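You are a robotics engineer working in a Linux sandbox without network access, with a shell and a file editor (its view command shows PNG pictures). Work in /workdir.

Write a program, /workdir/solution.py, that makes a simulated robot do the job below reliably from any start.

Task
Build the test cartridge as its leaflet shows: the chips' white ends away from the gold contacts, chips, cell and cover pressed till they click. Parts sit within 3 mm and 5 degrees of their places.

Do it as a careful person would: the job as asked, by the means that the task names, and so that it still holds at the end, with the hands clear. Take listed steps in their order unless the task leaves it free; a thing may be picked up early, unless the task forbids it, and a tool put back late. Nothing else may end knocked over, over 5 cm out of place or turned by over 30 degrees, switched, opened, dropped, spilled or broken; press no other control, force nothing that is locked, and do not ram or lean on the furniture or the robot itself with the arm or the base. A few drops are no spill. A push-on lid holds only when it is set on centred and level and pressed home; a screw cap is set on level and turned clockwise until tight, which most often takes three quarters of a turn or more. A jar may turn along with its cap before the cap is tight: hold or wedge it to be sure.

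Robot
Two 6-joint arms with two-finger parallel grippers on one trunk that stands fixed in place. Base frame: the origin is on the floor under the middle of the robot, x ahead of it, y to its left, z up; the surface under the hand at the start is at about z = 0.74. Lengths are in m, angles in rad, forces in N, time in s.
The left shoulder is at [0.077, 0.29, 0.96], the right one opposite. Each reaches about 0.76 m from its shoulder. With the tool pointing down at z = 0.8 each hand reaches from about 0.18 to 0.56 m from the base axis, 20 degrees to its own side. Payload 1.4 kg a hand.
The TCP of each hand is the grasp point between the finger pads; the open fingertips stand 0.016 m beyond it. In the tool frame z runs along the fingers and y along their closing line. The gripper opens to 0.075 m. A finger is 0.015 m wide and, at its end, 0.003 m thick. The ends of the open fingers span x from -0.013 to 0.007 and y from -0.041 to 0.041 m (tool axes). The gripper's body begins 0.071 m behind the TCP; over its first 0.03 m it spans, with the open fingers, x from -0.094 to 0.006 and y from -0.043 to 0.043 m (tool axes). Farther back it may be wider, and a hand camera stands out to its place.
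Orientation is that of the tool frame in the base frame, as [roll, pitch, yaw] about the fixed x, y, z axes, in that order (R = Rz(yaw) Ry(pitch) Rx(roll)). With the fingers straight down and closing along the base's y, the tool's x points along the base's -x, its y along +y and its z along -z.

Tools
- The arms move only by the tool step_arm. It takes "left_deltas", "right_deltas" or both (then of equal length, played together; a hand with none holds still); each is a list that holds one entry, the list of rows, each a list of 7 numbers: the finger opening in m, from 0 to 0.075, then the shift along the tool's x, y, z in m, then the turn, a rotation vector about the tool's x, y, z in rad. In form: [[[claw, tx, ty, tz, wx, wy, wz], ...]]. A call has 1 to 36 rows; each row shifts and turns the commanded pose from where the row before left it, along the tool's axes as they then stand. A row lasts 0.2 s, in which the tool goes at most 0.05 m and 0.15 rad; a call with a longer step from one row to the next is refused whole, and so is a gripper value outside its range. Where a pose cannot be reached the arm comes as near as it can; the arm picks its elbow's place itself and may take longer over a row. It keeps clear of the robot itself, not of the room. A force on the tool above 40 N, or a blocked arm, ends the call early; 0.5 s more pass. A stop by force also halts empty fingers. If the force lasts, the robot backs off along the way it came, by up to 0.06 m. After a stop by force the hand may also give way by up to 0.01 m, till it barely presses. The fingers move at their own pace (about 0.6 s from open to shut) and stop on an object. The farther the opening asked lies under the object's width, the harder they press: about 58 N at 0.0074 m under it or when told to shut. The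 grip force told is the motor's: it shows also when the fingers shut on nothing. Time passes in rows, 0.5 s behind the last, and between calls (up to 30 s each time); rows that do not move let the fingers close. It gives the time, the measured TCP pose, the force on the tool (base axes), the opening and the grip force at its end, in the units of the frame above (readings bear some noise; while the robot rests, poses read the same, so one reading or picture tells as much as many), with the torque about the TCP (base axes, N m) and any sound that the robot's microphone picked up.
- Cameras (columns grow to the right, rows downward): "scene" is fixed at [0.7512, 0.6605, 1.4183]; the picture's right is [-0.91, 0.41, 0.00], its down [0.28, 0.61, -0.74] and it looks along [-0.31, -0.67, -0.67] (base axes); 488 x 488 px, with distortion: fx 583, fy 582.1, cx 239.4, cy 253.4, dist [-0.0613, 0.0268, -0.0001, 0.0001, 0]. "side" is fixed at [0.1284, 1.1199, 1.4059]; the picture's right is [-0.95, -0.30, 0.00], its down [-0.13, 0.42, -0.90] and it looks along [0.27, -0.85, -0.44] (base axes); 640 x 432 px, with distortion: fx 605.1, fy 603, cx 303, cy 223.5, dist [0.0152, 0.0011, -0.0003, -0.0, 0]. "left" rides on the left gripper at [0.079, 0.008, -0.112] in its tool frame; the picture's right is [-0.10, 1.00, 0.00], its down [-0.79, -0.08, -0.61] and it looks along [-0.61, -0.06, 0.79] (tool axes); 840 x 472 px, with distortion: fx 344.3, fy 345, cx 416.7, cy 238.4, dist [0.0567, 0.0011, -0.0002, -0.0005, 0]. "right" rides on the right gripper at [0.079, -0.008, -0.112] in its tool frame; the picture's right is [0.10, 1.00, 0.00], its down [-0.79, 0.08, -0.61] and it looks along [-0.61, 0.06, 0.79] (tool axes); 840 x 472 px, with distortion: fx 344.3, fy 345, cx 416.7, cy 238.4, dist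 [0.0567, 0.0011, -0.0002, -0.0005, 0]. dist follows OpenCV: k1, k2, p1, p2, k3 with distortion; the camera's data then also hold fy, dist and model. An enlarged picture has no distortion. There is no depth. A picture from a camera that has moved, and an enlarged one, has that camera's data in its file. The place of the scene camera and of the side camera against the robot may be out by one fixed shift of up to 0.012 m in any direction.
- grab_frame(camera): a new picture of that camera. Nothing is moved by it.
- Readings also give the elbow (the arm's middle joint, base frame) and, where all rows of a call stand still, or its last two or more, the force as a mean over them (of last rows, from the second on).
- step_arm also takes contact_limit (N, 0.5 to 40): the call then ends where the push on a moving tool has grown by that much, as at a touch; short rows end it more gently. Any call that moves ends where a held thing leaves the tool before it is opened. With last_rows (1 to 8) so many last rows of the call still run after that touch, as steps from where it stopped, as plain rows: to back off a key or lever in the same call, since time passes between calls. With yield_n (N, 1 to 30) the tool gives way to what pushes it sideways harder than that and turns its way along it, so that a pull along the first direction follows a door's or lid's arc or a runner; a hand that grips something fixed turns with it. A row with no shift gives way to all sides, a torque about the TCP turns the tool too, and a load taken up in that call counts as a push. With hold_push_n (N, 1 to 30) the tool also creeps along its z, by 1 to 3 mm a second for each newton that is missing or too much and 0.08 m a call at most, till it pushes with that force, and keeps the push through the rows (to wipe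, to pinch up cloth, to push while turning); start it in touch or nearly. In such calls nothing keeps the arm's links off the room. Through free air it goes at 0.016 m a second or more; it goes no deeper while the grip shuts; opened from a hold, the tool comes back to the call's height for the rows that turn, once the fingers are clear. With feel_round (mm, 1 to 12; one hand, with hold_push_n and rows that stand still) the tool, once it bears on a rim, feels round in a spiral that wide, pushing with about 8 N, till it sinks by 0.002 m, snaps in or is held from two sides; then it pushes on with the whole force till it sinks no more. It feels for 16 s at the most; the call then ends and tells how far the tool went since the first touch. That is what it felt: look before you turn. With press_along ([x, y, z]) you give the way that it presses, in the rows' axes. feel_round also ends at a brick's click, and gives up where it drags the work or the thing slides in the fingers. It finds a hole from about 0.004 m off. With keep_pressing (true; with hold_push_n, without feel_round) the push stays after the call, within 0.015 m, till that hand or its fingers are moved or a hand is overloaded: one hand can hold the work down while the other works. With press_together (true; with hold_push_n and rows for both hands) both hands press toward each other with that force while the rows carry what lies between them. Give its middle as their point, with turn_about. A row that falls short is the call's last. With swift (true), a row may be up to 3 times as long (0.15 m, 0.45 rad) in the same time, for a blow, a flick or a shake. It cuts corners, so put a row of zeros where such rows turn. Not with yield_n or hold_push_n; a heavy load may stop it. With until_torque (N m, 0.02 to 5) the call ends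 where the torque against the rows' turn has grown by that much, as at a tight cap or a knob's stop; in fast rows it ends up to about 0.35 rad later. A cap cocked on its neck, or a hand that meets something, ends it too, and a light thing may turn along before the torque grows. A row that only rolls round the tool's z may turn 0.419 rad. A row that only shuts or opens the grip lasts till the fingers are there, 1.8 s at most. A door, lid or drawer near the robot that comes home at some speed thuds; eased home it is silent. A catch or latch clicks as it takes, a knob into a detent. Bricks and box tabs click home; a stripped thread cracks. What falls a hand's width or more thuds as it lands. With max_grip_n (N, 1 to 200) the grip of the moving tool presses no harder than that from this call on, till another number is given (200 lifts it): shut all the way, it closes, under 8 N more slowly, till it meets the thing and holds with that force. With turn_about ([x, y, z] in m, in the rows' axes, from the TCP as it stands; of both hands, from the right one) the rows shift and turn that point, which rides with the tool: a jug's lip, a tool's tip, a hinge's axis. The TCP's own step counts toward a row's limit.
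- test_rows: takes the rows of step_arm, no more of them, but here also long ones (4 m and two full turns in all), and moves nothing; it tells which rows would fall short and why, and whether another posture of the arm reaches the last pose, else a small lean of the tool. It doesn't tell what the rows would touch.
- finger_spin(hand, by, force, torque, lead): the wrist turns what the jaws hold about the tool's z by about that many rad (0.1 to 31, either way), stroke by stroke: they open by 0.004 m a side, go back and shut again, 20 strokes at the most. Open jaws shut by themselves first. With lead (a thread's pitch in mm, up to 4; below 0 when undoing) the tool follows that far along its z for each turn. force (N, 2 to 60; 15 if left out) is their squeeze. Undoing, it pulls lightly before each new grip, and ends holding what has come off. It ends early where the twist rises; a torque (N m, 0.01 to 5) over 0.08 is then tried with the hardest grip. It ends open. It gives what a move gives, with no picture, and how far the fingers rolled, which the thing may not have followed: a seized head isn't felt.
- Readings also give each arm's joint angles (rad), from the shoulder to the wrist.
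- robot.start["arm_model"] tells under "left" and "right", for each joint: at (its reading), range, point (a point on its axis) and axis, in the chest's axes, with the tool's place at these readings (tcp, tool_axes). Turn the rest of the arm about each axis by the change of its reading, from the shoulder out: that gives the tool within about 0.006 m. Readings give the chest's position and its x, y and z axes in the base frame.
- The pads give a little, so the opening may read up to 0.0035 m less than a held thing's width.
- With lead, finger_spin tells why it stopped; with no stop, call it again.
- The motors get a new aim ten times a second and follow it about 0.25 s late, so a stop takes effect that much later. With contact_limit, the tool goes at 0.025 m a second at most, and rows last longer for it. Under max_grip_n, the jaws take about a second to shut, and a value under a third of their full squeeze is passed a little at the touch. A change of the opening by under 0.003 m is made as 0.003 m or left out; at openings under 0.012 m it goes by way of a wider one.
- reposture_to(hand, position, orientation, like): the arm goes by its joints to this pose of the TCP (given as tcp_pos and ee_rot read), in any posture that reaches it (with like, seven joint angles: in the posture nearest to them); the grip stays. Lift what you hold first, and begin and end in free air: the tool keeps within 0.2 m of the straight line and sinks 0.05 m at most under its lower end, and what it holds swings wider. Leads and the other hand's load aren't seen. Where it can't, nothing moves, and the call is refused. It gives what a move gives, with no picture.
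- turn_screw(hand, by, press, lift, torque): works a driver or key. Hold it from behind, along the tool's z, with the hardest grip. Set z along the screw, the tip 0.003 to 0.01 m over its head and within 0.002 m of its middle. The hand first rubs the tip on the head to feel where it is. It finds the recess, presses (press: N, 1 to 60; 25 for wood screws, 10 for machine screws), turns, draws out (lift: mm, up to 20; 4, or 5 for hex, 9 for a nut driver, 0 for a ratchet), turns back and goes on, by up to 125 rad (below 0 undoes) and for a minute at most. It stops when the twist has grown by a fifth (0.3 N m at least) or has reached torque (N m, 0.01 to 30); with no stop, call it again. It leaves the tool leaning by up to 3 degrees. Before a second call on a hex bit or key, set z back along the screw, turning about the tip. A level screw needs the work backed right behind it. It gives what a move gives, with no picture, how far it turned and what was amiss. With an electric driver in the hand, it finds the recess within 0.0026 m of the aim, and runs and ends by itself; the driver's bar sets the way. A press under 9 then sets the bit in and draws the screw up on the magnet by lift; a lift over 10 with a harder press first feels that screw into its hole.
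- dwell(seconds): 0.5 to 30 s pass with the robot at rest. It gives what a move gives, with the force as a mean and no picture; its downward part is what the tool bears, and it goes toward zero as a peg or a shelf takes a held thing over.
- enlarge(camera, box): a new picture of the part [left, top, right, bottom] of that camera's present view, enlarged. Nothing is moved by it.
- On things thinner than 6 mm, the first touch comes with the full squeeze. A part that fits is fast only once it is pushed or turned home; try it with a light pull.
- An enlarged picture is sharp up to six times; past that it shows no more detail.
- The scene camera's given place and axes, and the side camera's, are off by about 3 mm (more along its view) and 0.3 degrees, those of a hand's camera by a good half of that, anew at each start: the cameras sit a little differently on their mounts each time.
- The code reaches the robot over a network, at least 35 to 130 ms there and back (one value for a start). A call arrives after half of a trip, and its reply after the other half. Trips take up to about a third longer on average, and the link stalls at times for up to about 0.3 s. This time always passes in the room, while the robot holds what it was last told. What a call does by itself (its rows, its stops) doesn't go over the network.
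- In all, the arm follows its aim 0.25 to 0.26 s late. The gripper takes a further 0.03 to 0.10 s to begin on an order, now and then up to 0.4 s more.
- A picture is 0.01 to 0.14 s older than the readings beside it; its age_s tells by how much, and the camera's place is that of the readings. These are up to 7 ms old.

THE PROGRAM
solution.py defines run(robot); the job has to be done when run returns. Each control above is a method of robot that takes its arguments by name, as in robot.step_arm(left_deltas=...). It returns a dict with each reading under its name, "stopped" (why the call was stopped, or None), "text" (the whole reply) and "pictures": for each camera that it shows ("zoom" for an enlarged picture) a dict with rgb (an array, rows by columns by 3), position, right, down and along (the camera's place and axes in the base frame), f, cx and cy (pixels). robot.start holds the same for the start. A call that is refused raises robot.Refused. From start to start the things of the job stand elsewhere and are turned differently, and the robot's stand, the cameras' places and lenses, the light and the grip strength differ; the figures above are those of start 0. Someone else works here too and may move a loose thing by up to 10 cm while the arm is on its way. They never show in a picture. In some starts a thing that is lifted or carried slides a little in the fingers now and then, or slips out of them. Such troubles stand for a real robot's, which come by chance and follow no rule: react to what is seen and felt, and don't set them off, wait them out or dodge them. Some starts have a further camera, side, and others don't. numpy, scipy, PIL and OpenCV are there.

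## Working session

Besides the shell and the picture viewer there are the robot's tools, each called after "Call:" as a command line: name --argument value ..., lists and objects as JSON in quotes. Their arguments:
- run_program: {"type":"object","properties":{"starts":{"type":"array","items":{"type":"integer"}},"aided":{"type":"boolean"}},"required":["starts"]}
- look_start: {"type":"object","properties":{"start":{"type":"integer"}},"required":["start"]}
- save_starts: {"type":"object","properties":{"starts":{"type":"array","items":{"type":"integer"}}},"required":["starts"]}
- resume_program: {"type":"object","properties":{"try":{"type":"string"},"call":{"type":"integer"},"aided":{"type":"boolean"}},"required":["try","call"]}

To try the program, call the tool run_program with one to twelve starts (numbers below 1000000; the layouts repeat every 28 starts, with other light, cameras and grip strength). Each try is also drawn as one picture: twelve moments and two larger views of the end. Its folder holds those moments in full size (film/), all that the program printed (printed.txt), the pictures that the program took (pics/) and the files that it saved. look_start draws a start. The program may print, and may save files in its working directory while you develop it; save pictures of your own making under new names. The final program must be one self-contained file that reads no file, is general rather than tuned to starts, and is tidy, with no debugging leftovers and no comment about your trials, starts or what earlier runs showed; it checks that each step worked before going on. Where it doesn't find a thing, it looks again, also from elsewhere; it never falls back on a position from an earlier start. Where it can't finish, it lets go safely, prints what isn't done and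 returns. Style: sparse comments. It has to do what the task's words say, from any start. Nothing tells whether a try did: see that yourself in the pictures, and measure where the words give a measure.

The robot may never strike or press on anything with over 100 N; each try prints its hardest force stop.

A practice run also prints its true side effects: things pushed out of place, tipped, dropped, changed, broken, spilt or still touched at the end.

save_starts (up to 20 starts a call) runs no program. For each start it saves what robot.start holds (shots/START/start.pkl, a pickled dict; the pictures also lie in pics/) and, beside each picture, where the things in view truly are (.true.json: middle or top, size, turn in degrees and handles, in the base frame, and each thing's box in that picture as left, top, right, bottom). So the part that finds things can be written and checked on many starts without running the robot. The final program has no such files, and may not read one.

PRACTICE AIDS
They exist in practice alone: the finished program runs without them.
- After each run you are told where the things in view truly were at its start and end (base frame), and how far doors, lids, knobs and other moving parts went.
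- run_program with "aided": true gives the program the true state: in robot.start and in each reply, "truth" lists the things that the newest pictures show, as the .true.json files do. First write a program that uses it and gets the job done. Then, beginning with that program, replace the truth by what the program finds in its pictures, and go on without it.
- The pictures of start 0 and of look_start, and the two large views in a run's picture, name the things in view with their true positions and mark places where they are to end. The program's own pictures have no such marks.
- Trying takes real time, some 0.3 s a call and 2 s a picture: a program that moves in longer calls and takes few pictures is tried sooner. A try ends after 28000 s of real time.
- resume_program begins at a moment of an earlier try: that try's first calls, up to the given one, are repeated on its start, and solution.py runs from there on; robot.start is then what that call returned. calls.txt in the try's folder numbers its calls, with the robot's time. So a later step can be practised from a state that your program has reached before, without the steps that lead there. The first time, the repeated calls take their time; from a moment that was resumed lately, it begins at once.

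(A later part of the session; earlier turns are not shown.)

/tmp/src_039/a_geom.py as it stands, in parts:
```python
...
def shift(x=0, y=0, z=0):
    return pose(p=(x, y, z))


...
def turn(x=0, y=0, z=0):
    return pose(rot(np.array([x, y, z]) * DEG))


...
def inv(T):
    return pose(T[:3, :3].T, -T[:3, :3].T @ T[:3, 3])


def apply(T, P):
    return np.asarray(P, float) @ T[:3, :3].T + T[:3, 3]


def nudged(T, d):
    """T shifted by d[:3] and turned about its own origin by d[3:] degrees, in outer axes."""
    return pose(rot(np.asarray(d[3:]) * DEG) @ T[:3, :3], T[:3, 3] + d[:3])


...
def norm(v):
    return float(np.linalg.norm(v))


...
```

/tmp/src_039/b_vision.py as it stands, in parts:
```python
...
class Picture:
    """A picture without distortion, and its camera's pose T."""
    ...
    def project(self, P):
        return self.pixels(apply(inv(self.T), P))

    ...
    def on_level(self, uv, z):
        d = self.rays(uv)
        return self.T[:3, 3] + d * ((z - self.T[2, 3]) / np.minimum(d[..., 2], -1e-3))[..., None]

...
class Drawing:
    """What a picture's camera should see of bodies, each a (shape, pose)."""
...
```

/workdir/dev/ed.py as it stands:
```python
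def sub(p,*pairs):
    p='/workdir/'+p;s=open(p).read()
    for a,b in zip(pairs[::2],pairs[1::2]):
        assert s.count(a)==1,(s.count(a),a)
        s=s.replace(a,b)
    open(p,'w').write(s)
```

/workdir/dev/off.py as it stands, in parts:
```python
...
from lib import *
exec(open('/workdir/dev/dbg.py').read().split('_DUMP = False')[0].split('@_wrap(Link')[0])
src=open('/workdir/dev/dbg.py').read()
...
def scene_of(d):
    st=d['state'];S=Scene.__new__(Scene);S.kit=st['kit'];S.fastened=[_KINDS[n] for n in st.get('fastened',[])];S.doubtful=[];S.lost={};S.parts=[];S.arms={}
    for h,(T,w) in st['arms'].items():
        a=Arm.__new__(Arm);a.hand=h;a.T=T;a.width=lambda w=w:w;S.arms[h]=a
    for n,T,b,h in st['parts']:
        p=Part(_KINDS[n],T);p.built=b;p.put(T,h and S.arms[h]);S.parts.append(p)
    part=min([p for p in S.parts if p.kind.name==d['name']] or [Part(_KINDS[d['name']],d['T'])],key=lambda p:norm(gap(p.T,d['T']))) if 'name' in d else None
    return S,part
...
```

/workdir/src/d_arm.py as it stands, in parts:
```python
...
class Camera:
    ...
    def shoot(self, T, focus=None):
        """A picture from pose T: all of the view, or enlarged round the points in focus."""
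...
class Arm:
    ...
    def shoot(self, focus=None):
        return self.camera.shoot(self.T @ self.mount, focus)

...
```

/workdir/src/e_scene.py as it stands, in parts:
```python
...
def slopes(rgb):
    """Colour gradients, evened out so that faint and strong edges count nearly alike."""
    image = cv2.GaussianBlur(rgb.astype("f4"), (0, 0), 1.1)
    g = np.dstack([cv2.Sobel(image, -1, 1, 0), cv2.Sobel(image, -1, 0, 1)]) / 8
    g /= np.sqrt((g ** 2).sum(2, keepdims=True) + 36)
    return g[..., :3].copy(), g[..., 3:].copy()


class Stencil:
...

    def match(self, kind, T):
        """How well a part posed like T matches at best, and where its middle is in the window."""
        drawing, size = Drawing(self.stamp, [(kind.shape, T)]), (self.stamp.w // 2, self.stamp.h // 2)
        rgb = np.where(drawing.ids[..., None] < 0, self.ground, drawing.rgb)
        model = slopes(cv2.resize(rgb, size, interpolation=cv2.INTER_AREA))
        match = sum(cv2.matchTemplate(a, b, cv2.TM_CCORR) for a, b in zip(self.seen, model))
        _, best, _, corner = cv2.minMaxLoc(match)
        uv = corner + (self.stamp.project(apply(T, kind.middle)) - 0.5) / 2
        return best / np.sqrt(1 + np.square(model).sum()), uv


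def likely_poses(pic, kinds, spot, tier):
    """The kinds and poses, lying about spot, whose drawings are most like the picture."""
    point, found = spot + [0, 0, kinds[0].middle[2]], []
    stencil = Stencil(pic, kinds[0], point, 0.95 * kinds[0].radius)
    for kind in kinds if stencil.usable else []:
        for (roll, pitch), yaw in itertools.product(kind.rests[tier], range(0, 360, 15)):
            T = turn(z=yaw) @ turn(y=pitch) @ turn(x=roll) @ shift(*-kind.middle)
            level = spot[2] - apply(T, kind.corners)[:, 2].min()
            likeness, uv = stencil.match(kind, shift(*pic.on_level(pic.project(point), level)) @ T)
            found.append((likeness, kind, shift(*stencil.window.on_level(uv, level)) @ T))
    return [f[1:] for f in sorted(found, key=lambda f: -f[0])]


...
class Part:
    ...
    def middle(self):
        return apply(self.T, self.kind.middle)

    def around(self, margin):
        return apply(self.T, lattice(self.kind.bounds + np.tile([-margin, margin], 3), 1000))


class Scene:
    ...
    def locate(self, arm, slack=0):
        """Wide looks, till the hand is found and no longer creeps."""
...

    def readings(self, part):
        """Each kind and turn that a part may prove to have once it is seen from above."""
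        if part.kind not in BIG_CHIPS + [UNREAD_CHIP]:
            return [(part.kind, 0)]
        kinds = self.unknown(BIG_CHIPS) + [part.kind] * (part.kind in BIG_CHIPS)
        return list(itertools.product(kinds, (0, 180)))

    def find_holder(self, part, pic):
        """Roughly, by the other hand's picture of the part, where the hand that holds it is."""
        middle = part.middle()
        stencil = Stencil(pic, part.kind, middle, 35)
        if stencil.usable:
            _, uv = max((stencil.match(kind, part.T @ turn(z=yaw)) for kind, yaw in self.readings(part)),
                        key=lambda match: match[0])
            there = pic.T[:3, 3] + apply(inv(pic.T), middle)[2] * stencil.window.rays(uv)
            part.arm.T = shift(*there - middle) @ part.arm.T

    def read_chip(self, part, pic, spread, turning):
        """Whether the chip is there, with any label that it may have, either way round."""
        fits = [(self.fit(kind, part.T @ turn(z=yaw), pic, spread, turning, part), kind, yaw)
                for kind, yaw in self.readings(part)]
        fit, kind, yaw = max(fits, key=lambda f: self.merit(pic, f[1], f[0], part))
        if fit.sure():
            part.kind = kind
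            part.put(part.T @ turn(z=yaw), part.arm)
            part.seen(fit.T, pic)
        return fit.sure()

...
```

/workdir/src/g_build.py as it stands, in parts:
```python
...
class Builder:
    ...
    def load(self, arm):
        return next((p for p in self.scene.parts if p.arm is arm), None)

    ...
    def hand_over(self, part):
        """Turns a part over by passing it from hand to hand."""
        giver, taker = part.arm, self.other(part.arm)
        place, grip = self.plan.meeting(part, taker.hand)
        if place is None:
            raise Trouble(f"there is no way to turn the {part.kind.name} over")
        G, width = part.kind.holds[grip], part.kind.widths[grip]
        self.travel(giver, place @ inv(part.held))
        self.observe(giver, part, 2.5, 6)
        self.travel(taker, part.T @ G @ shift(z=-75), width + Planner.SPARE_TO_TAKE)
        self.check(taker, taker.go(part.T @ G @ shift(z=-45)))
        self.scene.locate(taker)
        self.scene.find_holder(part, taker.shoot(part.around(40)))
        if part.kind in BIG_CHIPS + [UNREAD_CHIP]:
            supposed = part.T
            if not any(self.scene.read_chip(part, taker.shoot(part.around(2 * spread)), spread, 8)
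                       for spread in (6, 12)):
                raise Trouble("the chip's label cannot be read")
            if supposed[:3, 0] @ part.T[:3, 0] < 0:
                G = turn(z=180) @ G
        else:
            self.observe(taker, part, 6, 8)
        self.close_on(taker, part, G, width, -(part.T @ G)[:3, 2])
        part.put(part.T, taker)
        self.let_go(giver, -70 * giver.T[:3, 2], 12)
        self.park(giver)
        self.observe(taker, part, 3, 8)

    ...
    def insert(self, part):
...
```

```bash
cd /workdir && cat > /tmp/e.py <<'E'
import sys; sys.path.insert(0,'/workdir/dev')
from ed import sub
sub('src/e_scene.py',
'''    def match(self, kind, T):
        """How well a part posed like T matches at best, and where its middle is in the window."""
        drawing, size = Drawing(self.stamp, [(kind.shape, T)]), (self.stamp.w // 2, self.stamp.h // 2)
        rgb = np.where(drawing.ids[..., None] < 0, self.ground, drawing.rgb)
        model = slopes(cv2.resize(rgb, size, interpolation=cv2.INTER_AREA))
        match = sum(cv2.matchTemplate(a, b, cv2.TM_CCORR) for a, b in zip(self.seen, model))
        _, best, _, corner = cv2.minMaxLoc(match)
        uv = corner + (self.stamp.project(apply(T, kind.middle)) - 0.5) / 2
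        return best / np.sqrt(1 + np.square(model).sum()), uv
''',
'''    def by_edges(self, rgb, _):
        model = slopes(rgb)
        match = sum(cv2.matchTemplate(a, b, cv2.TM_CCORR) for a, b in zip(self.seen, model))
        return match / np.sqrt(1 + np.square(model).sum())

    def by_colours(self, rgb, mask):
        seen, model = (np.log(image.astype("f4") + 25) for image in (self.window.rgb, rgb))
        return -cv2.matchTemplate(seen, model, cv2.TM_SQDIFF, mask=mask) / (1 + mask.sum())

    def match(self, kind, T, measure):
        """How well a part posed like T matches at best, and where its middle is in the window."""
        drawing = Drawing(self.stamp, [(kind.shape, T)])
        size, mask = (self.stamp.w // 2, self.stamp.h // 2), drawing.ids >= 0
        rgb, mask = (cv2.resize(image.astype("f4"), size, interpolation=cv2.INTER_AREA)
                     for image in (np.where(mask[..., None], drawing.rgb, self.ground), mask))
        _, best, _, corner = cv2.minMaxLoc(measure(rgb, mask))
        return best, corner + (self.stamp.project(apply(T, kind.middle)) - 0.5) / 2
''',
'''            likeness, uv = stencil.match(kind, shift(*pic.on_level(pic.project(point), level)) @ T)
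''',
'''            there = shift(*pic.on_level(pic.project(point), level)) @ T
            likeness, uv = stencil.match(kind, there, stencil.by_edges)
''',
'''    def readings(self, part):
        """Each kind''','''    def candidates(self, part):
        """Each kind''',
'''            _, uv = max((stencil.match(kind, part.T @ turn(z=yaw)) for kind, yaw in self.readings(part)),
                        key=lambda match: match[0])
''',
'''            _, uv = max((stencil.match(kind, part.T @ turn(z=yaw), stencil.by_colours)
                         for kind, yaw in self.candidates(part)), key=lambda match: match[0])
''',
'for kind, yaw in self.readings(part)]','for kind, yaw in self.candidates(part)]')
sub('src/g_build.py',
'''        self.scene.locate(taker)
        self.scene.find_holder(part, taker.shoot(part.around(40)))
''','''        self.scene.find_holder(part, self.scene.locate(taker))
''')
E
python /tmp/e.py; cd /tmp; cat > t3.py <<'E'
import sys; sys.path.insert(0,'/workdir/dev')
from off import *
out=sys.stdout.write
cases=pickle.load(open('/tmp/hand.pkl','rb'))
rng=np.random.default_rng(1); res=[]; ok=[]
for c in cases:
    p=Picture.__new__(Picture);p.__dict__.update(c['pic'])
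    for rep in range(4):
        S,part=scene_of(c); true=apply(c['true'],part.kind.middle)
        v=rng.normal(size=3); v*=rng.uniform(5,30)/norm(v)
        T=nudged(c['true'],np.r_[v,rng.normal(size=3)*4]); part.arm.T=T@inv(part.held)
        S.find_holder(part,p)
        res.append(norm(p.project(part.middle())-p.project(true))*norm(true-p.T[:3,3])/p.fx)
r=np.array(res); out(f"n {len(r)} >4mm {(r>4).sum()} >8 {(r>8).sum()} median {np.median(r):.1f} max {r.max():.1f}\n")
E
python t3.py
```

```text
n 220 >4mm 14 >8 1 median 0.9 max 11.7
```

```bash
cd /workdir && sed -n 72,135p runs/048_start67/log.txt | cut -c1-190
```

```text
[166] misfit [0.3 0.5 0.4] [ 0.2  0.1  0.5 -0.4  0.1 -0. ]
[166] PICK logic chip [482.6 -52.5 757.8] yaw -0 tilt 0 t=212 real=450
[169]   close left w 26.4 [481.7 -49.3 780.7] yaw -90 tilt 150
[173]   home 2 [1.1 0.5 3.1] [ 0.   0.1  0.2  0.  -0.4  0.4] look 0.98
[176]   gripped 27.3 [-0.   0.7 -2.   0.2 -0.6  0.5]
[178] INSERT logic chip [475.1 -49.1 765.6] yaw -1 tilt 2 t=224 real=473
[180]   look left wide [0. 0. 0. 0. 0. 0.] 0.07 46
[182]   look again left wide [0. 0. 0. 0. 0. 0.] 0.08 61
[184]   look again left wide [0. 0. 0. 0. 0. 0.] 0.07 57
[185] Trouble: the place for the logic chip is not to be seen
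[185] RECOVER t=229 real=490
[187]   SET_ASIDE logic chip [509.2  51.8 795.7] yaw -1 tilt 5 t=232 real=494
[189]     TEXT stopped in row 13 (left hand): the force on the tool changed by as much as was asked; the commanded pose now lies on the row's line, as far along as the tool got
[189]     STOP stopped in row 13 (left hand): the force on the tool changed by as much as was asked; the 
[192] kit [550.2 171.1 751. ] yaw -1 tilt 0 -1.4
[192] misfit [0.5 0.  0. ] [ 0.2  0.2  0.   0.   0.  -0.1]
[192] INSPECT board [535.4 171.7 758. ] yaw -2 tilt 0 t=242 real=510
[194]   RESTATE
[196] misfit [1.  0.1 0.5] [ 0.4  0.8  0.1  0.  -0.5  0.1]
[197] search left [ 315.9  140.1 1005. ] yaw -0 tilt 160
[199] find logic chip False [-1.   0.9 -1.1 -0.1  0.1  2.8] 0.43 26
[200] find logic chip False [-1.3 -0.8 -1.4  0.1  0.2  0.2] 0.30 31
[201] find logic chip True [ 3.4  1.7 -2.9  0.8  0.3 -3.3] 0.79 92
[201] FOUND logic chip [454.9  38.8 752.5] yaw 87 tilt 1
[201] PICK logic chip [454.9  38.8 752.5] yaw 87 tilt 1 t=250 real=527
[203]   look left wide [ 3.9  2.  -0.9  0.3  0.1  0. ] 0.81 1413
[206]   close left w 26.4 [453.4  38.3 773.7] yaw -4 tilt 160
[208]   home 1  [ 1.   0.5  2.   0.2  0.6 -0. ] look 0.80
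[211]   gripped 25.5 [ 1.3  0.1 -0.2  0.2  0.8 -0.1]
[213] INSERT logic chip [454.4  38.5 765.4] yaw 86 tilt 1 t=262 real=549
[215]   look left wide [ 1.7 -4.2  1.8 -0.2  0.1 -0.3] 0.88 1187
[222]   home 2 [2.4 0.5 3.1] [ 0.   0.3  0.2 -0.3  0.  -0.1] look 0.84
[224]   misfit [0.1 4.7 0.3] [-0.1 -0.1  4.7 -0.3 -0.1 -0.1]
[226]   *** heard: snap
[228]   bear True [2. 0. 6.] [ 2. -0. 10.] grip 44 [539.  153.6 785.9] yaw -91 tilt 160
[231] misfit [0.3 0.9 0.3] [ 0.3  0.1  0.9  0.1 -0.3 -0.1]
[231] PICK coin cell [501.6 -22.8 761.1] yaw -1 tilt 1 t=283 real=605
[234]   find coin cell False [-0.3  5.8 -2.1 -0.3  0.6  1.1] 0.14 26
[236]   find coin cell False [ 0.5 -4.3 -4.2  2.1 -2.   4.2] 0.11 8
[236] Trouble: the coin cell is not where it was
[236] RECOVER t=286 real=615
[239] kit [547.6 171.7 751. ] yaw -1 tilt 0 -1.4
[240] search right [429.  -23.8 892.5] yaw -0 tilt 165
[242] find coin cell False [ 0.2  0.4 -0.1  0.  -0.1 -0.2] 0.09 26
[243] find coin cell False [-3.7 -2.8 -0.8 -0.5  0.2  1.3] 0.30 29
[244] find coin cell False [-0.4  0.7 -0.6  0.4  0.4 -0.8] 0.09 30
[245] identify coin cell [601.1 -69.6 751. ] False (1.8s)
[246] FOUND coin cell [489.4   7.7 751.6] yaw 53 tilt 2
[246] identify coin cell [487.2   7.2 751. ] True (1.6s)
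[246] PICK coin cell [489.4   7.7 751.6] yaw 53 tilt 2 t=300 real=642
[250]   close left w 24.6 [486.9   8.9 770.1] yaw -37 tilt 160
[254]   home 2 [2.2 0.8 2.2] [-0.1  0.6 -0.6  0.3  0.2  0.2] look 0.83
[257]   gripped 23.1 [-0.1  1.3 -0.6  0.3  0.5  0.1]
[259] INSERT coin cell [487.4   5.9 764.7] yaw 53 tilt 2 t=324 real=672
[266]   home 2 [ 2.2 -0.4  3.3] [-0.1  0.2 -0.3  0.1 -0.2 -0. ] look 0.88
[268]   misfit [0.2 1.2 0.5] [ 0.1  0.1  1.2  0.1 -0.5  0.3]
[270]   *** heard: snap
[272]   bear True [-4.  2.  3.] [ 3.  0. 12.] grip 43 [541.  134.2 782.2] yaw -91 tilt 161
[275] misfit [0.2 0.3 0.4] [-0.   0.1  0.3 -0.4  0.1  0.4]
[275] PICK cover [602.6 -45.3 751.5] yaw 121 tilt 1 t=341 real=705
[279]   find cover False [ -1.3  -8.5   0.2   0.7   0.1 -11.5] 0.27 113
[281]   find cover True [ -7.9  12.5  -0.5   0.7  -0.1 -11.7] 0.87 285
[281]   close right w 58.0 [567.4 -42.  775.4] yaw 19 tilt 150
[283]   home 1  [ 0.8  0.5  0.8  0.1  0.  -0.1] look 0.83
```

```bash
cd /workdir && for d in runs/043_* runs/047_* runs/048_*; do echo "$(basename $d) $(awk '/INSERT cover/{s=""} /bear /{s=s" |"$0} /misfit/{m=$0} END{print m s}' $d/log.txt | sed -E 's/ +/ /g; s/\[[0-9]+\] //g; s/grip [0-9]+//g' | cut -c1-250)"; done
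```

```text
043_start40 misfit [0.5 0.5 0.1] [ 0.1 -0.3 0.5 -0. 0.1 0.1] |bear True [-3. 1. 4.] [ 3. -1. 12.]  [499.6 70.3 779.6] yaw -90 tilt 160
043_start41 misfit [0.5 0.6 0.1] [0.2 0.1 0.6 0.1 0.1 0.2] |bear True [-4. 1. 4.] [ 2. -1. 11.]  [498.6 70.4 779.2] yaw -90 tilt 160
043_start42 misfit [0.5 0.5 0. ] [ 0.3 0.2 0.5 0. 0. -0.1] |bear True [-6. -3. 3.] [ 6. 2. 12.] [ 4. 1. 13.]  [508.2 20. 778.7] yaw 89 tilt 150
043_start43 misfit [0.6 0.5 0.1] [-0.2 -0.2 0.5 -0. 0.1 0.3] |bear True [-5. 2. 3.] [-3. 2. 11.] [ 2. -0. 13.]  [501.3 11.8 780.1] yaw -92 tilt 155
043_start44 misfit [0.4 0.4 0.1] [ 0.3 -0. 0.4 -0.1 0. 0.1] |bear True [3. 3. 5.] [ 4. 3. 14.] [ 1. 2. 17.] [ 2. 2. 20.]  [449.2 20.4 785. ] yaw 90 tilt 167
043_start45 misfit [0.6 1.7 0.1] [ 0.5 0.1 1.7 0.1 -0. -0.1] |bear False [ 0. -0. 2.] [5. 1. 8.] [ 3. -1. 11.] [ 2. -2. 14.] [ 1. -4. 17.] [ 1. -5. 19.] [-2. -6. 20.] [-1. -6. 22.]  [501. 61.6 779.2] yaw 90 tilt 134 |bear True [ 0. -0. 3.] [ 4. -2. 13.] [ 0. 1. 
043_start46 misfit [0.5 0.6 0.1] [-0.2 -0.3 0.6 -0.1 -0.1 -0.1] |bear True [4. 2. 4.] [ 2. 1. 11.] [ 5. 3. 13.]  [513.3 -23.8 779.4] yaw 90 tilt 155
043_start47 misfit [0.3 0.4 0.2] [-0. 0.3 0.4 -0.1 -0.2 0.1] |bear True [2. 1. 3.] [ 3. 2. 12.] [ 1. -0. 13.]  [470.3 9.6 778.5] yaw 90 tilt 160
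043_start48 misfit [0.3 0.5 0.1] [-0.1 -0.3 0.5 -0.1 0. -0. ] |bear True [-5. -1. 4.] [ 4. 1. 15.] [ 4. 0. 16.]  [506.7 -81. 778.4] yaw 90 tilt 165
043_start49 misfit [0.2 0.5 0.1] [ 0.1 -0.1 0.5 -0.1 -0.1 -0. ] |bear True [2. 1. 5.] [ 4. 2. 14.] [ 1. -1. 16.]  [466.3 10.8 779.3] yaw 90 tilt 160
043_start50 misfit [0.4 0.5 0.2] [-0.1 -0.1 0.5 0. 0.2 0.2] |bear True [ 1. -0. 5.] [ 4. -1. 12.] [ 2. -0. 17.]  [515.1 66.2 778.5] yaw -90 tilt 160
043_start51 misfit [0.4 0.5 0. ] [-0.4 0.1 0.5 -0. -0. -0.1] |bear True [2. 0. 5.] [ 6. 2. 11.]  [519.9 -90.8 779.2] yaw 90 tilt 160
047_start52 misfit [0.4 0.5 0.1] [ 0.3 0.1 0.5 -0. -0. 0.1] |bear True [ 0. -1. 4.] [ 3. -0. 14.] [ 0. 0. 20.] [-4. -0. 23.] [-1. -1. 27.]  [ 509.1 -123.7 781.1] yaw 89 tilt 159
047_start53 misfit [0.3 0.5 0.1] [ 0.2 -0. 0.5 0. -0.1 -0.1] |bear True [1. 2. 3.] [-5. -3. 10.] [ 2. 1. 10.]  [502.6 17.4 780. ] yaw 90 tilt 150
047_start54 misfit [0.1 0.5 0.1] [ 0. 0.1 0.5 -0.1 -0.1 -0. ] |bear True [-0. -0. 3.] [ 0. 0. 10.]  [470.8 21.4 780.5] yaw 90 tilt 160
047_start55 misfit [0.7 0.6 0.1] [ 0.3 -0. 0.6 -0. 0.1 0.3] |bear True [ 2. -1. 4.] [ 5. -1. 10.]  [516.2 26.8 779.2] yaw -90 tilt 155
047_start56 misfit [0.4 0.6 0. ] [ 0.2 -0.3 0.6 -0. 0. -0.1] |bear True [ 2. -0. 4.] [-4. 2. 11.]  [515.6 30.8 779.5] yaw -90 tilt 155
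047_start57 misfit [0.3 0.6 0. ] [ 0.3 -0. 0.6 0. -0. -0. ] |bear True [5. 2. 4.] [ 5. 1. 10.] [ 3. 1. 13.] [ 3. -1. 16.] [-1. -3. 16.]  [495.6 19.1 786.1] yaw 90 tilt 149
047_start58 misfit [0.4 0.6 0.1] [-0.1 0. 0.6 -0. -0. -0.2] |bear True [2. 1. 4.] [ 4. 1. 12.]  [512.7 -32. 778.9] yaw 90 tilt 155
047_start59 misfit [0.5 0.4 0.2] [-0.2 -0.5 0.4 0. 0.2 -0. ] |bear True [1. 1. 5.] [ 4. -1. 15.] [ 1. -1. 17.]  [500.2 64.9 784.6] yaw -90 tilt 166
047_start60 misfit [0.7 0.5 0.1] [-0.5 -0.3 0.5 -0. 0.1 -0.1] |bear True [-5. 4. 3.] [ 5. -2. 10.]  [512.6 26. 779.8] yaw -88 tilt 155
047_start61 misfit [0.8 2. 1.3] [ 0.3 -0.6 2. -1.3 -0. -0.1] |bear True [-3. -3. 3.] [ 3. 1. 13.] [ 1. -1. 16.] [ 0. -1. 20.]  [469.6 8.5 784.2] yaw 90 tilt 155
047_start70 misfit [0.7 0.4 0.1] [ 0.3 0.4 0.4 -0. -0.1 0.2] |bear True [1. 2. 4.] [ 2. 2. 12.] [ 2. 3. 14.] [-1. 1. 18.] [-1. 1. 21.] [-3. 2. 25.] [-4. 0. 28.]  [515.9 -16.8 781.1] yaw 90 tilt 163
047_start75 misfit [0.6 0.6 0.1] [ 0.3 -0.5 0.6 -0.1 -0.1 0. ] |bear True [-2. -2. 2.] [3. 3. 9.] [ 3. 2. 14.]  [444.5 18.7 779.4] yaw 91 tilt 160
048_start62 misfit [0.3 0.5 0.1] [ 0.3 0.1 0.5 0.1 0. -0. ] |bear True [2. 1. 4.] [ 4. 2. 11.] [ 3. 2. 13.]  [513.2 19.7 779.2] yaw 90 tilt 150
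048_start63 misfit [0.5 0.5 0.1] [ 0.2 -0.2 0.5 -0. 0.1 0.2] |bear True [-4. 2. 4.] [ 3. -1. 9.]  [511. 75.5 778.2] yaw -90 tilt 160
048_start64 misfit [0.7 0.6 0. ] [-0.5 -0.1 0.6 -0. 0. 0.2] |bear True [ 1. -0. 4.] [ 5. -2. 10.]  [511.3 15.7 781.3] yaw -90 tilt 155
048_start65 misfit [0.5 0.4 0. ] [ 0.3 -0.2 0.4 0. -0. 0.1] |bear True [ 1. -0. 6.] [ 3. 4. 15.]  [ 508.7 -123.2 779.9] yaw 90 tilt 172
048_start66 misfit [0.9 1.8 2.6] [-0. 0.2 1.8 0. 2.6 0.7] |bear True [3. 1. 6.] [ 3. 2. 15.] [ 1. 1. 19.] [ 1. 0. 23.] [-2. 0. 26.] [-4. -1. 26.] [-2. -2. 27.] [-2. -0. 29.]  [509.8 -18.6 779.4] yaw 90 tilt 163
048_start67 misfit [0.7 0.5 0.1] [-0.4 0.1 0.5 0.1 0.1 0.2] |bear True [ 2. -1. 5.] [ 4. -1. 15.] [ 4. -0. 18.]  [535. 173.1 779.8] yaw -91 tilt 170
048_start68 misfit [0.4 0.5 0.1] [-0. -0.3 0.5 0. 0.1 -0.1] |bear True [ 3. -2. 5.] [ 5. -2. 14.] [ 3. -0. 17.]  [496.4 67.7 780.4] yaw -90 tilt 160
048_start69 misfit [0.5 0.4 0.1] [ 0.2 -0.4 0.4 -0. 0.1 0.1] |bear True [ 4. -0. 5.] [-3. 0. 12.] [-3. 0. 16.]  [522.6 63.4 780.8] yaw -90 tilt 160
048_start71 misfit [0.3 0.6 0. ] [ 0.2 -0.2 0.6 -0. -0. -0. ] |bear True [ 5. -2. 4.] [-1. 0. 9.]  [503. 15.4 778.8] yaw -90 tilt 155
048_start72 misfit [0.8 1.6 0.1] [-0.3 -0.7 1.6 -0. 0.1 -0.1] |bear False [-5. 3. 5.] [-7. 5. 16.] [-5. 4. 21.] [-4. 2. 24.] [-5. 2. 28.]  [466.5 15.4 785.8] yaw -90 tilt 171 |bear True [-0. 0. 2.] [ 4. -3. 12.] [ 2. -2. 17.] [-3. 1. 19.]  [468. 12.4 791.1] yaw 
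048_start73 misfit [0.7 1.7 0. ] [ 0.3 0.2 1.7 0. -0. 0.2] |bear False [-4. -2. 4.] [4. 1. 9.] [ 3. -2. 12.] [ 3. -2. 15.] [ 3. -5. 19.] [ 2. -6. 20.] [ 1. -7. 22.] [ 1. -8. 25.]  [502.3 66.4 778.6] yaw 90 tilt 134 |bear True [ 2. -0. 8.] [-1. 1. 17.]  [503.3 11
048_start74 misfit [0.4 0.5 0. ] [ 0. 0.2 0.5 0. -0. -0.2] |bear True [3. 2. 4.] [-0. 1. 12.] [-4. -2. 14.]  [505.8 -36.6 779.6] yaw 90 tilt 155
```

```bash
cd /workdir && cat src/c_parts.py
```

```text
# ---------------------------------------------------------------- the kit and its parts
# A part's origin is the middle of its underside. Built in, its x points away from the contacts.

BLACK, WHITE, GREY, TIN = (28, 22, 20), (240, 235, 225), (150, 145, 140), Shape.METAL
MAT, WOOD, PINK, GREEN = (85, 130, 165), (215, 160, 85), (225, 120, 130), (25, 135, 55)
GOLD, CREAM, SLATE, TINNED = (235, 180, 50), (225, 215, 195), (105, 100, 100), (170, 160, 148)
LABELS = {"program chip": (215, 30, 15), "picture chip": (235, 190, 25),
          "memory chip": (20, 80, 200)}
SIDES = (-1, 1)
QUADRANTS = list(itertools.product(SIDES, SIDES))
TABLE, LEAFLET_FOOT = -11, 125  # in the kit's frame: a height, and a distance behind its middle
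FOAMS = [(-44.8, 124.8 + 54.9 * k, 18.7, 11.1) for k in range(3)] + [(-45, -125, 13.7, 7.3)]
SOCKETS = [(45 - 23 * k, 19, 10.27, 7.62, 14) for k in range(3)] + [(-19.5, 13.9, 6.47, 3.81, 10)]


def kit_shape():
    s = Shape()
    s.patch(-900, 900, -1500, 1500, TABLE - 30, (200, 195, 185), 0.001)
    s.box(-100, 100, -280, 280, TABLE + 0.5, -1.3, (190, 145, 75), 0.3)
    s.box(-99.7, 99.7, -279.7, 279.7, -1.3, 0, MAT, 1)
    s.patch(-96.75, -85.6, -48.1, 48.1, 0.35, WHITE)
    s.ground()
    for x, y, length, width in FOAMS:
        s.box(x - length, x + length, y - width, y + width, 0, 12.1, PINK, 0.7)
        for row in np.array(SIDES) * (width - 3.48):
            s.patch(x + 1.4 - length, x - 1.4 + length, y + row - 0.8, y + row + 0.8, 12.12, (50, 10, 12))
    s.loft(ring(-45, -195, 9.6, 0, 16), ring(-45, -195, 9.6, 10, 16), PINK)
    for a, b in QUADRANTS:
        for x, y0, y1 in ((29.5, 48.35, 62.35), (15.45, 62.35, 69.45)):
            low, high = (rect(a * x - 15, a * 36.5 - 15, b * y0, b * y1, z) for z in (0, 2.35))
            s.walls(low, high, (95, 65, 30), 0.4)
            s.face(high, WOOD, 0.7)
    for b in SIDES:
        s.box(28, 68, 185 + b * 25, 185 + b * 35, 0, 12, WOOD, 0.1)
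    return s.done()


def shell_shape():
    s = Shape()
    s.box(-29, 29, -62, 62, 0, 2.76, GREY)
    rim = [rect(-x, x, -y, y, z) for x, y, z in (
        (26.4, 59.4, 2.76), (26.4, 59.4, 4.8), (25.7, 58.75, 7.15), (24.6, 57.6, 7.15),
        (24.6, 57.6, 2.76))]
    for low, high, weight in zip(rim, rim[1:], (0.3, 0.3, 0.5, 0.3)):
        s.walls(low, high, GREY, weight)
    for x, y in ((4, 33), (4, -10), (10, -42), (-19, 52), (-19, -52)):
        s.loft(ring(x, y, 4.2, 2.76), ring(x, y, 4.2, 7), GREY)
    for y in (-52, 52):
        s.walls(ring(-19, y, 2.23, 7), ring(-19, y, 2.23, 10.2), GREY)
        s.loft(ring(-19, y, 2.23, 10.2), ring(-19, y, 1.4, 13.2), GREY)
    return s.done()


def board_shape():
    s, floor, top = Shape(), 1.67, 7.33
    s.box(-25, 25, -58, 58, 0, floor, GREEN, 0.7)
    for y in (-52, 52):
        s.face(ring(-19, y, 2.55, floor + 0.02, 16), (20, 45, 60), 0.5)
    for y in range(-42, 43, 3):
        s.patch(-24.78, -18, y - 1.08, y + 1.08, floor + 0.1, GOLD, 0.5)
    for y, length, width, row, pins in SOCKETS:
        m = length - 0.77
        for border, colour in ((0.64, (205, 220, 195)), (0.41, GREEN)):
            a, b = length + border, width + border
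            s.patch(4 - a, 4 + a, y - b, y + b, floor + 0.07 - border / 10, colour, 0.7)
        s.walls(*(rect(4 - length, 4 + length, y - width, y + width, z) for z in (floor, top)), SLATE)
        s.patch(4 - m, 4 + m, y - row + 1.33, y + row - 1.33, top, SLATE, 0.5)
        for d in SIDES:
            c = y + d * row
            s.patch(4 + d * m, 4 + d * length, y - width, y + width, top, SLATE, 0.5)
            s.patch(4 - m, 4 + m, c + d * 1.33, y + d * width, top, SLATE, 0.5)
            neck, foot = (rect(4.84 - m, 3.16 + m, c - 0.49, c + 0.49, z)
                          for z in (top - 0.84, floor + 0.05))
            s.walls(rect(4 - m, 4 + m, c - 1.33, c + 1.33, top), neck, (85, 80, 80), 0.3)
            s.walls(neck, foot, BLACK)
            s.face(foot, BLACK)
            for x in 4 + (np.arange(pins) - (pins - 1) / 2) * 2.54:
                s.patch(x - 0.67, x + 0.67, c + d * 1.48, c + d * 2.32, top + 0.05, TINNED, 0.3)
    s.loft(ring(6, -42, 13.6, floor, 20), ring(6, -42, 13.6, 4.1, 20), CREAM)
    s.face(ring(6, -42, 4, 4.12, 20), GOLD)
    for angle in (55, 125, -55, -125):
        tab = [apply(shift(6, -42) @ turn(z=angle), rect(r, 15.05, -3.05, 3.05, z))
               for r, z in ((12.46, floor), (12.46, 6.14), (13.47, 7.69))]
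        s.walls(tab[0], tab[1], CREAM, 0.3)
        s.loft(tab[1], tab[2], CREAM, 0.3)
    return s.done()


def chip_shape(label, length, width, row, pins):
    s = Shape()
    s.box(-length, length, -width, width, 5.6, 9.6, BLACK, 0.8)
    s.patch(length - 6.75, length - 0.6, 0.35 - width, width - 0.35, 9.98, WHITE)
    if label:
        s.patch(-17.45, 10.24, -6.82, 6.82, 9.98, label)
    for x, d in itertools.product((np.arange(pins) - (pins - 1) / 2) * 2.54, SIDES):
        s.box(x - 0.75, x + 0.75, d * (row - 0.6), d * (row + 0.3), 5.17, 7.73, TIN, 0.4)
        s.box(x - 0.33, x + 0.33, d * (row - 0.29), d * (row + 0.29), 0, 5.17, TIN, 0.15)
    return s.done()


def cell_shape(dark=False):
    """Its face is dark, within a bright bevel, when it mirrors the gripper."""
    s, bright = Shape(), (205, 200, 190)
    low, high, top = (ring(0, 0, r, z, 32) for r, z in ((12.25, 0.83), (12.25, 4.5), (11.75, 4.92)))
    s.walls(low, high, TIN)
    s.face(low[::-1], bright)
    if dark:
        s.walls(high, top, bright)
        s.face(top, (70, 64, 55))
    else:
        s.face(high, bright)
    s.patch(-4.52, 4.52, -0.83, 0.83, 4.94, (55, 48, 45), 0.5 if dark else 1)
    s.patch(-0.83, 0.83, -4.52, 4.52, 4.95, (55, 48, 45), 0.5 if dark else 1)
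    return s.done()


def cover_shape():
    s = Shape()
    s.box(-29, 29, -62, 62, 10, 19.1, GREY, 0.7)
    s.box(27, 29, -62, 62, 0, 10, GREY, 0.3)
    for d in SIDES:
        s.box(-29, 27, d * 60, d * 62, 0, 10, GREY, 0.3)
        s.box(-29, -27, d * 48, d * 60, 0, 10, GREY, 0.3)
    s.patch(-16.9, -7, -48, 48, 19.66, BLACK)
    bars = [(20, 30, 200), (220, 25, 20), (220, 25, 200), (25, 200, 35), (25, 205, 205),
            (230, 220, 25), WHITE]
    for y, colour in zip(np.arange(7) * 96 / 7 - 48, bars):
        s.patch(-7, 23, y, y + 96 / 7, 19.66, colour)
    return s.done()


KIT = kit_shape()
KIT_BOXES = [(-900, 900, -1500, 1500, -200, TABLE), (-100, 100, -280, 280, -50, 0),
             (-54.6, -35.4, -204.6, -185.4, -50, 10), (28, 68, 150, 160, -50, 12),
             (28, 68, 210, 220, -50, 12), (-51.4, 21.4, 48.3, 69.4, -50, 2.44),
             (-51.4, 21.4, -69.4, -48.3, -50, 2.44),
             *[(x - a, x + a, y - b, y + b, -50, 12.1) for x, y, a, b in FOAMS]]


# ---------------------------------------------------------------- the gripper

FINGER = np.array([(-94, 6.5, 32, -66), (-32.1, 6.5, 12.5, -25), (-26.6, 6, 7.66, -12.4),
                   (-5.9, 6.15, 2.75, 14.55)])  # sections: x from, x to, thickness, z
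TIP = 15.5
EYE = np.array([79.0, 0, -112])


def finger_shape(d, weight):
    s = Shape()
    sections = [rect(x0, x1, 0, d * thick, z) for x0, x1, thick, z in FINGER]
    s.walls(sections[0], sections[1], BLACK, 0)
    s.walls(sections[1], sections[2], BLACK, weight)
    s.loft(sections[2], sections[3], BLACK, weight)
    return s.done()


def palm_shape():
    s = Shape()
    s.box(-94, 8, -70, 70, -101, -62, BLACK, 0)
    return s.done()


def finger_points():
    points = []
    for z in (TIP, 14, 12, 9.5, 6.5, 3, -1, -6, -12, -19, -27, -38, -52, -66):
        x0, x1, thick = (np.interp(z, FINGER[:, 3], FINGER[:, k]) for k in range(3))
        points += itertools.product(np.linspace(x0, x1, 7), (0, thick), [z])
    return np.array(points)


PALM = palm_shape()
FINGERS = {(d, weight): finger_shape(d, weight) for d in SIDES for weight in (0, 1)}
HAND_POINTS = np.vstack([finger_points(), finger_points() * [1, -1, 1],
                         lattice((-94, 8, -45, 45, -101, -66), 35),
                         lattice((62, 96, -22, 22, -128, -96), 22),
                         lattice((-80, 10, -45, 45, -210, -130), 45)])
CAMERA_ROOM = lattice((45, 125, -45, 45, -150, -75), 40)
HAND_SPREAD = np.zeros_like(HAND_POINTS)
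HAND_SPREAD[:2 * len(finger_points()), 1] = np.repeat([0.5, -0.5], len(finger_points()))


def finger_bodies(T, width, weight=0):
    return [(FINGERS[d, weight], T @ shift(y=d * width / 2)) for d in SIDES]


def hand_points(tools, widths):
    """Points all over the gripper, for one tool pose and opening or for stacks of them."""
    P = HAND_POINTS + np.multiply.outer(widths, HAND_SPREAD)
    return P @ np.swapaxes(tools[..., :3, :3], -1, -2) + tools[..., None, :3, 3]


def pad_pose(lean, band):
    """The leaning tool whose lowest band of pad is centred over the origin and just reaches it."""
    x, z = np.meshgrid(np.arange(-27, 6.3, 0.25), np.arange(TIP, -12, -0.25))
    on_pad = x >= np.interp(z, FINGER[:, 3], FINGER[:, 0])
    T = tool_pose((0, 0, 0), 0, lean)
    P = apply(T, np.c_[x[on_pad], 0 * x[on_pad], z[on_pad]])
    low = P[:, 2].min()
    return shift(-P[P[:, 2] < low + band, 0].mean(), 0, -low) @ T


PADS, TIPS = ([pad_pose(lean, band) for lean in range(-35, 46, 5)] for band in (3.5, 0.3))


# ---------------------------------------------------------------- kinds of parts

UPRIGHT, UPSIDE_DOWN = [(0, 0)], [(180, 0)]
LEANING = [(25, 0), (-25, 0), (0, 20), (0, -20), (100, 0), (-100, 0)]
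LEANING_OVER = [(155, 0), (180, 20), (115, 0), (90, 0)]


class Kind:
    """A sort of part.

    boxes: the room it takes. jaws: its pinches. seat: its place, in the part that it goes on. hover: the height over that place
    at which it is clear. proud: how high it stays until it is pressed. presses: how the fingers
    may stand on it for that, each (yaw, opening). rests: the rolls and pitches that it may lie
    in, likely ones first. homes: its places in the kit. guises: other ways it may look.
    """

    DEPTHS = ((4.4, 0), (1.7, 0.4), (0.8, 1), (0, 2))

    def __init__(self, name, shape, boxes, jaws, on, seat, hover, proud=0.0, presses=(),
                 rests=(UPRIGHT, UPSIDE_DOWN), homes=(), guises=()):
        self.name, self.shape, self.boxes, self.on, self.seat = name, shape, boxes, on, seat
        self.hover, self.proud, self.presses = hover, proud, presses
        self.rests, self.homes, self.guises = rests, homes, guises
        low, high = np.min(boxes, 0)[::2], np.max(boxes, 0)[1::2]
        self.bounds = np.c_[low, high].ravel()
        self.corners = lattice(self.bounds, 1000)
        self.feet = self.corners[self.corners[:, 2] == 0]
        self.middle, self.radius, self.top = (low + high) / 2, norm(high - low) / 2, high[2]
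        tools = [(turn(y=side) @ turn(z=flip) @ shift(z=-depth) @ pad, shallow)
                 for side in (0, 90, 180, 270) for flip in (0, 180)
                 for depth, shallow in self.DEPTHS for pad in PADS]
        grips = [(before @ tool, after @ tool, width, cost + shallow)
                 for before, after, width, cost in jaws for tool, shallow in tools]
        self.grips, self.holds, self.widths, self.costs = map(np.array, zip(*grips))


def pinch(middle, yaw, width, cost=0, skew=0, roll=0):
    """Two faces to hold. Fingers that come askew, to reach farther, turn the part as they shut."""
    before, after = (shift(*middle) @ turn(z=angle) @ turn(x=roll) for angle in (yaw + skew, yaw))
    return before, after, width + abs(skew) / 4 + abs(roll) / 10, cost + abs(skew) / 6 + abs(roll) / 3


def big_chip(name, label, y, rests):
    jaws = [pinch((0, 0, 7.6), 90, 36.5), *[pinch((x, 0, 7.6), 0, 15.8, abs(x) / 8) for x in (0, 8, -8)]]
    return Kind(name, chip_shape(label, 18.25, 7.14, 7.62, 14), [(-18.25, 18.25, -7.9, 7.9, 0, 10)],
                jaws, BOARD, shift(4, y, 1.9), 7.5, 3.4, [(90, 22)], rests)


SHELL = Kind("bottom shell", shell_shape(),
             [(-29, 29, -62, 62, 0, 2.76), (-26.4, 26.4, 57.6, 59.4, 0, 7.15),
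              (-26.4, 26.4, -59.4, -57.6, 0, 7.15), (24.6, 26.4, -59.4, 59.4, 0, 7.15),
              (-26.4, -24.6, -59.4, 59.4, 0, 7.15), (-21.3, -16.7, 49.7, 54.3, 0, 13.2),
              (-21.3, -16.7, -54.3, -49.7, 0, 13.2)],
             [pinch((0, 0, 2.4), 90, 58)], None, shift(-15, 0, 0), 6, homes=[shift(-15, 0, 0)])
BOARD = Kind("board", board_shape(),
             [(-25, 25, -58, 58, 0, 1.67), (-15, 23, -11.3, 55.3, 0, 7.33),
              (-9.9, 17.9, -25.9, -13.1, 0, 7.33), (-7.6, 19.6, -55.6, -28.4, 0, 4.1),
              (-5.1, 17.1, -33.5, -27.9, 0, 7.69), (-5.1, 17.1, -56.1, -50.5, 0, 7.69)],
             [pinch((0, 0, 0.8), 90, 50, 4),
              *[pinch((4, -1, 5.6), 90, 38, 0, skew) for skew in (0, -8, 8, -15, 15)]], SHELL, shift(z=7), 9.5,
             homes=[shift(48, 185, 12)])
BIG_CHIPS = [big_chip(name, label, socket[0], (UPRIGHT, LEANING))
             for (name, label), socket in zip(LABELS.items(), SOCKETS)]
UNREAD_CHIP = big_chip("big chip", None, SOCKETS[1][0], (UPSIDE_DOWN, LEANING_OVER))
LOGIC_CHIP = Kind("logic chip", chip_shape(None, 13.19, 3.34, 3.81, 10),
                  [(-13.2, 13.2, -4.1, 4.1, 0, 10)],
                  [pinch((0, 0, 7.6), 0, 8.2), pinch((0, 0, 7.6), 90, 26.4)], BOARD, shift(4, -19.5, 1.9),
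                  7.5, 3.4, [(90, 14)], (UPRIGHT + UPSIDE_DOWN, LEANING + LEANING_OVER),
                  [shift(-45, -125, 6.8)])
CELL = Kind("coin cell", cell_shape(), [(-12.3, 12.3, -12.3, 12.3, 0, 5)],
            [pinch((0, 0, 3.2), yaw, 24.6) for yaw in (0, 45, 90, 135)], BOARD, shift(6, -42, 4.1),
            6, 1.2, [(yaw, 12) for yaw in range(0, 180, 30)], homes=[shift(-45, -195, 10)],
            guises=[cell_shape(dark=True)])
COVER = Kind("cover", cover_shape(), [(-29, 29, -62, 62, 0, 19.6)],
             [pinch((0, y, 12.4), 90, 58, abs(y) / 25) for y in (0, -25, 25)]
             + [pinch((0, y, 12.4), 90, 58, 2, skew, roll)
                for y in (-42, 42) for skew in (0, -15, 15) for roll in (0, -8, 8)], SHELL, shift(z=2.76), 8, 1.5,
             [(0, 50), (90, 30)])
STEPS = [[SHELL], [BOARD], BIG_CHIPS, [LOGIC_CHIP], [CELL], [COVER]]
```

```bash
cd /workdir && ls runs/048_start73/film; awk '/PICK cover/{s=""} {s=s"\n"$0} END{print s}' runs/048_start73/log.txt | cut -c1-220; awk '/PICK cover/{s=""} {s=s"\n"$0} END{print s}' runs/048_start72/log.txt | cut -c1-220
```

```text
00_0s.png
01_26s.png
02_56s.png
03_84s.png
04_112s.png
05_137s.png
06_177s.png
07_231s.png
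08_284s.png
09_380s.png
10_473s.png
11_567s.png

[347] PICK cover [594.6   7.4 751.3] yaw -16 tilt 0 t=487 real=904
[351]   close right w 58.0 [580.3 -39.5 774.4] yaw 74 tilt 135
[353]   home 1  [-1.1  0.4  2.2  0.   0.1 -0.1] look 0.76
[356]   gripped 57.5 [-1.2  1.2 -0.2  0.2  0.   0.1]
[358] INSERT cover [592.7   7.5 764.1] yaw -17 tilt 0 t=505 real=933
[367]   look right zoom [ 0.3  0.1  0.3 -0.  -0.  -0. ] 0.49 311
[369]   look right zoom [ 0.3 -0.2  0.2 -0.  -0.1 -0. ] 0.49 308
[371]   look right zoom [-0.4  0.4 -0.   0.1  0.1  0. ] 0.50 304
[371]   home 5 [-2.4 -0.6 -1.7] [-0.3 -1.  -1.4] [0.9 0.7 1.7] [1.  0.4 2.4] [ 0.6 -0.   1.   0.2 -0.2 -0.1] look 0.50
[373]   misfit [1.1 2.  0.4] [ 0.6 -0.8  2.   0.4 -0.1 -0.1]
[389]   bear False [-4. -2.  4.] [4. 1. 9.] [ 3. -2. 12.] [ 3. -2. 15.] [ 3. -5. 19.] [ 2. -6. 20.] [ 1. -7. 22.] [ 1. -8. 25.] grip 45 [502.3  66.4 778.6] yaw 90 tilt 134
[392] misfit [0.7 1.7 0. ] [ 0.3  0.2  1.7  0.  -0.   0.2]
[392] PRESS cover [502.1 116.2 755.5] yaw -0 tilt 0 t=541 real=1028
[397]   look left zoom [-0.7  0.3  4.1 -0.2  1.2  0.1] 0.63 450
[399]   home 2 [-1.3 -0.   6.4] [ 0.  -0.2 -0.2  0.1 -0.3 -0.1] look 0.62
[401]   *** heard: snap
[403]   bear True [ 2. -0.  8.] [-1.  1. 17.] grip 0 [503.3 115.6 793.1] yaw -1 tilt 165
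[405]   look left zoom [ 2.   0.9 -3.4  0.1  0.   0.1] 0.52 306
[405] RECOVER t=561 real=1059
[407] The cartridge is built.
[407] real 1064 {'step_arm': 646, 'enlarge': 205, 'grab_frame': 62} cpu 83

[361] PICK cover [304.2  50.4 740.4] yaw -0 tilt 0 t=519 real=988
[364]   close left w 58.0 [303.3  50.3 763.4] yaw -90 tilt 170
[368]   home 2 [2.  1.9 1.3] [-0.1 -0.8 -0.3 -0.1  0.1 -0.2] look 0.77
[371]   gripped 57.6 [-0.4 -0.4  0.7 -0.1  0.   0.1]
[373] INSERT cover [300.2  47.1 750. ] yaw -1 tilt 1 t=535 real=1011
[380]   home 2 [1.6 0.6 2.2] [-0.4 -0.2  0.1 -0.2 -0.1 -0.1] look 0.94
[382]   misfit [1.5 3.9 0.2] [-1.3  0.5  3.9  0.  -0.2 -0.1]
[392]   bear False [-5.  3.  5.] [-7.  5. 16.] [-5.  4. 21.] [-4.  2. 24.] [-5.  2. 28.] grip 42 [466.5  15.4 785.8] yaw -90 tilt 171
[395] misfit [0.8 1.6 0.1] [-0.3 -0.7  1.6 -0.   0.1 -0.1]
[395] PRESS cover [467.5  14.1 755.3] yaw -0 tilt 0 t=558 real=1059
[405]   home 4 [2.2 1.  3.5] [-1.2  0.5 -1.4] [-1.1 -0.6  0.2] [ 0.6 -0.7  1.5 -0.2  0.   0.1] look 0.95
[409]   *** heard: snap
[413]   bear True [-0.  0.  2.] [ 4. -3. 12.] [ 2. -2. 17.] [-3.  1. 19.] grip 0 [468.   12.4 791.1] yaw -90 tilt 165
[415] RECOVER t=580 real=1093
[417] The cartridge is built.
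[417] real 1099 {'step_arm': 620, 'enlarge': 238, 'grab_frame': 69} cpu 102
```

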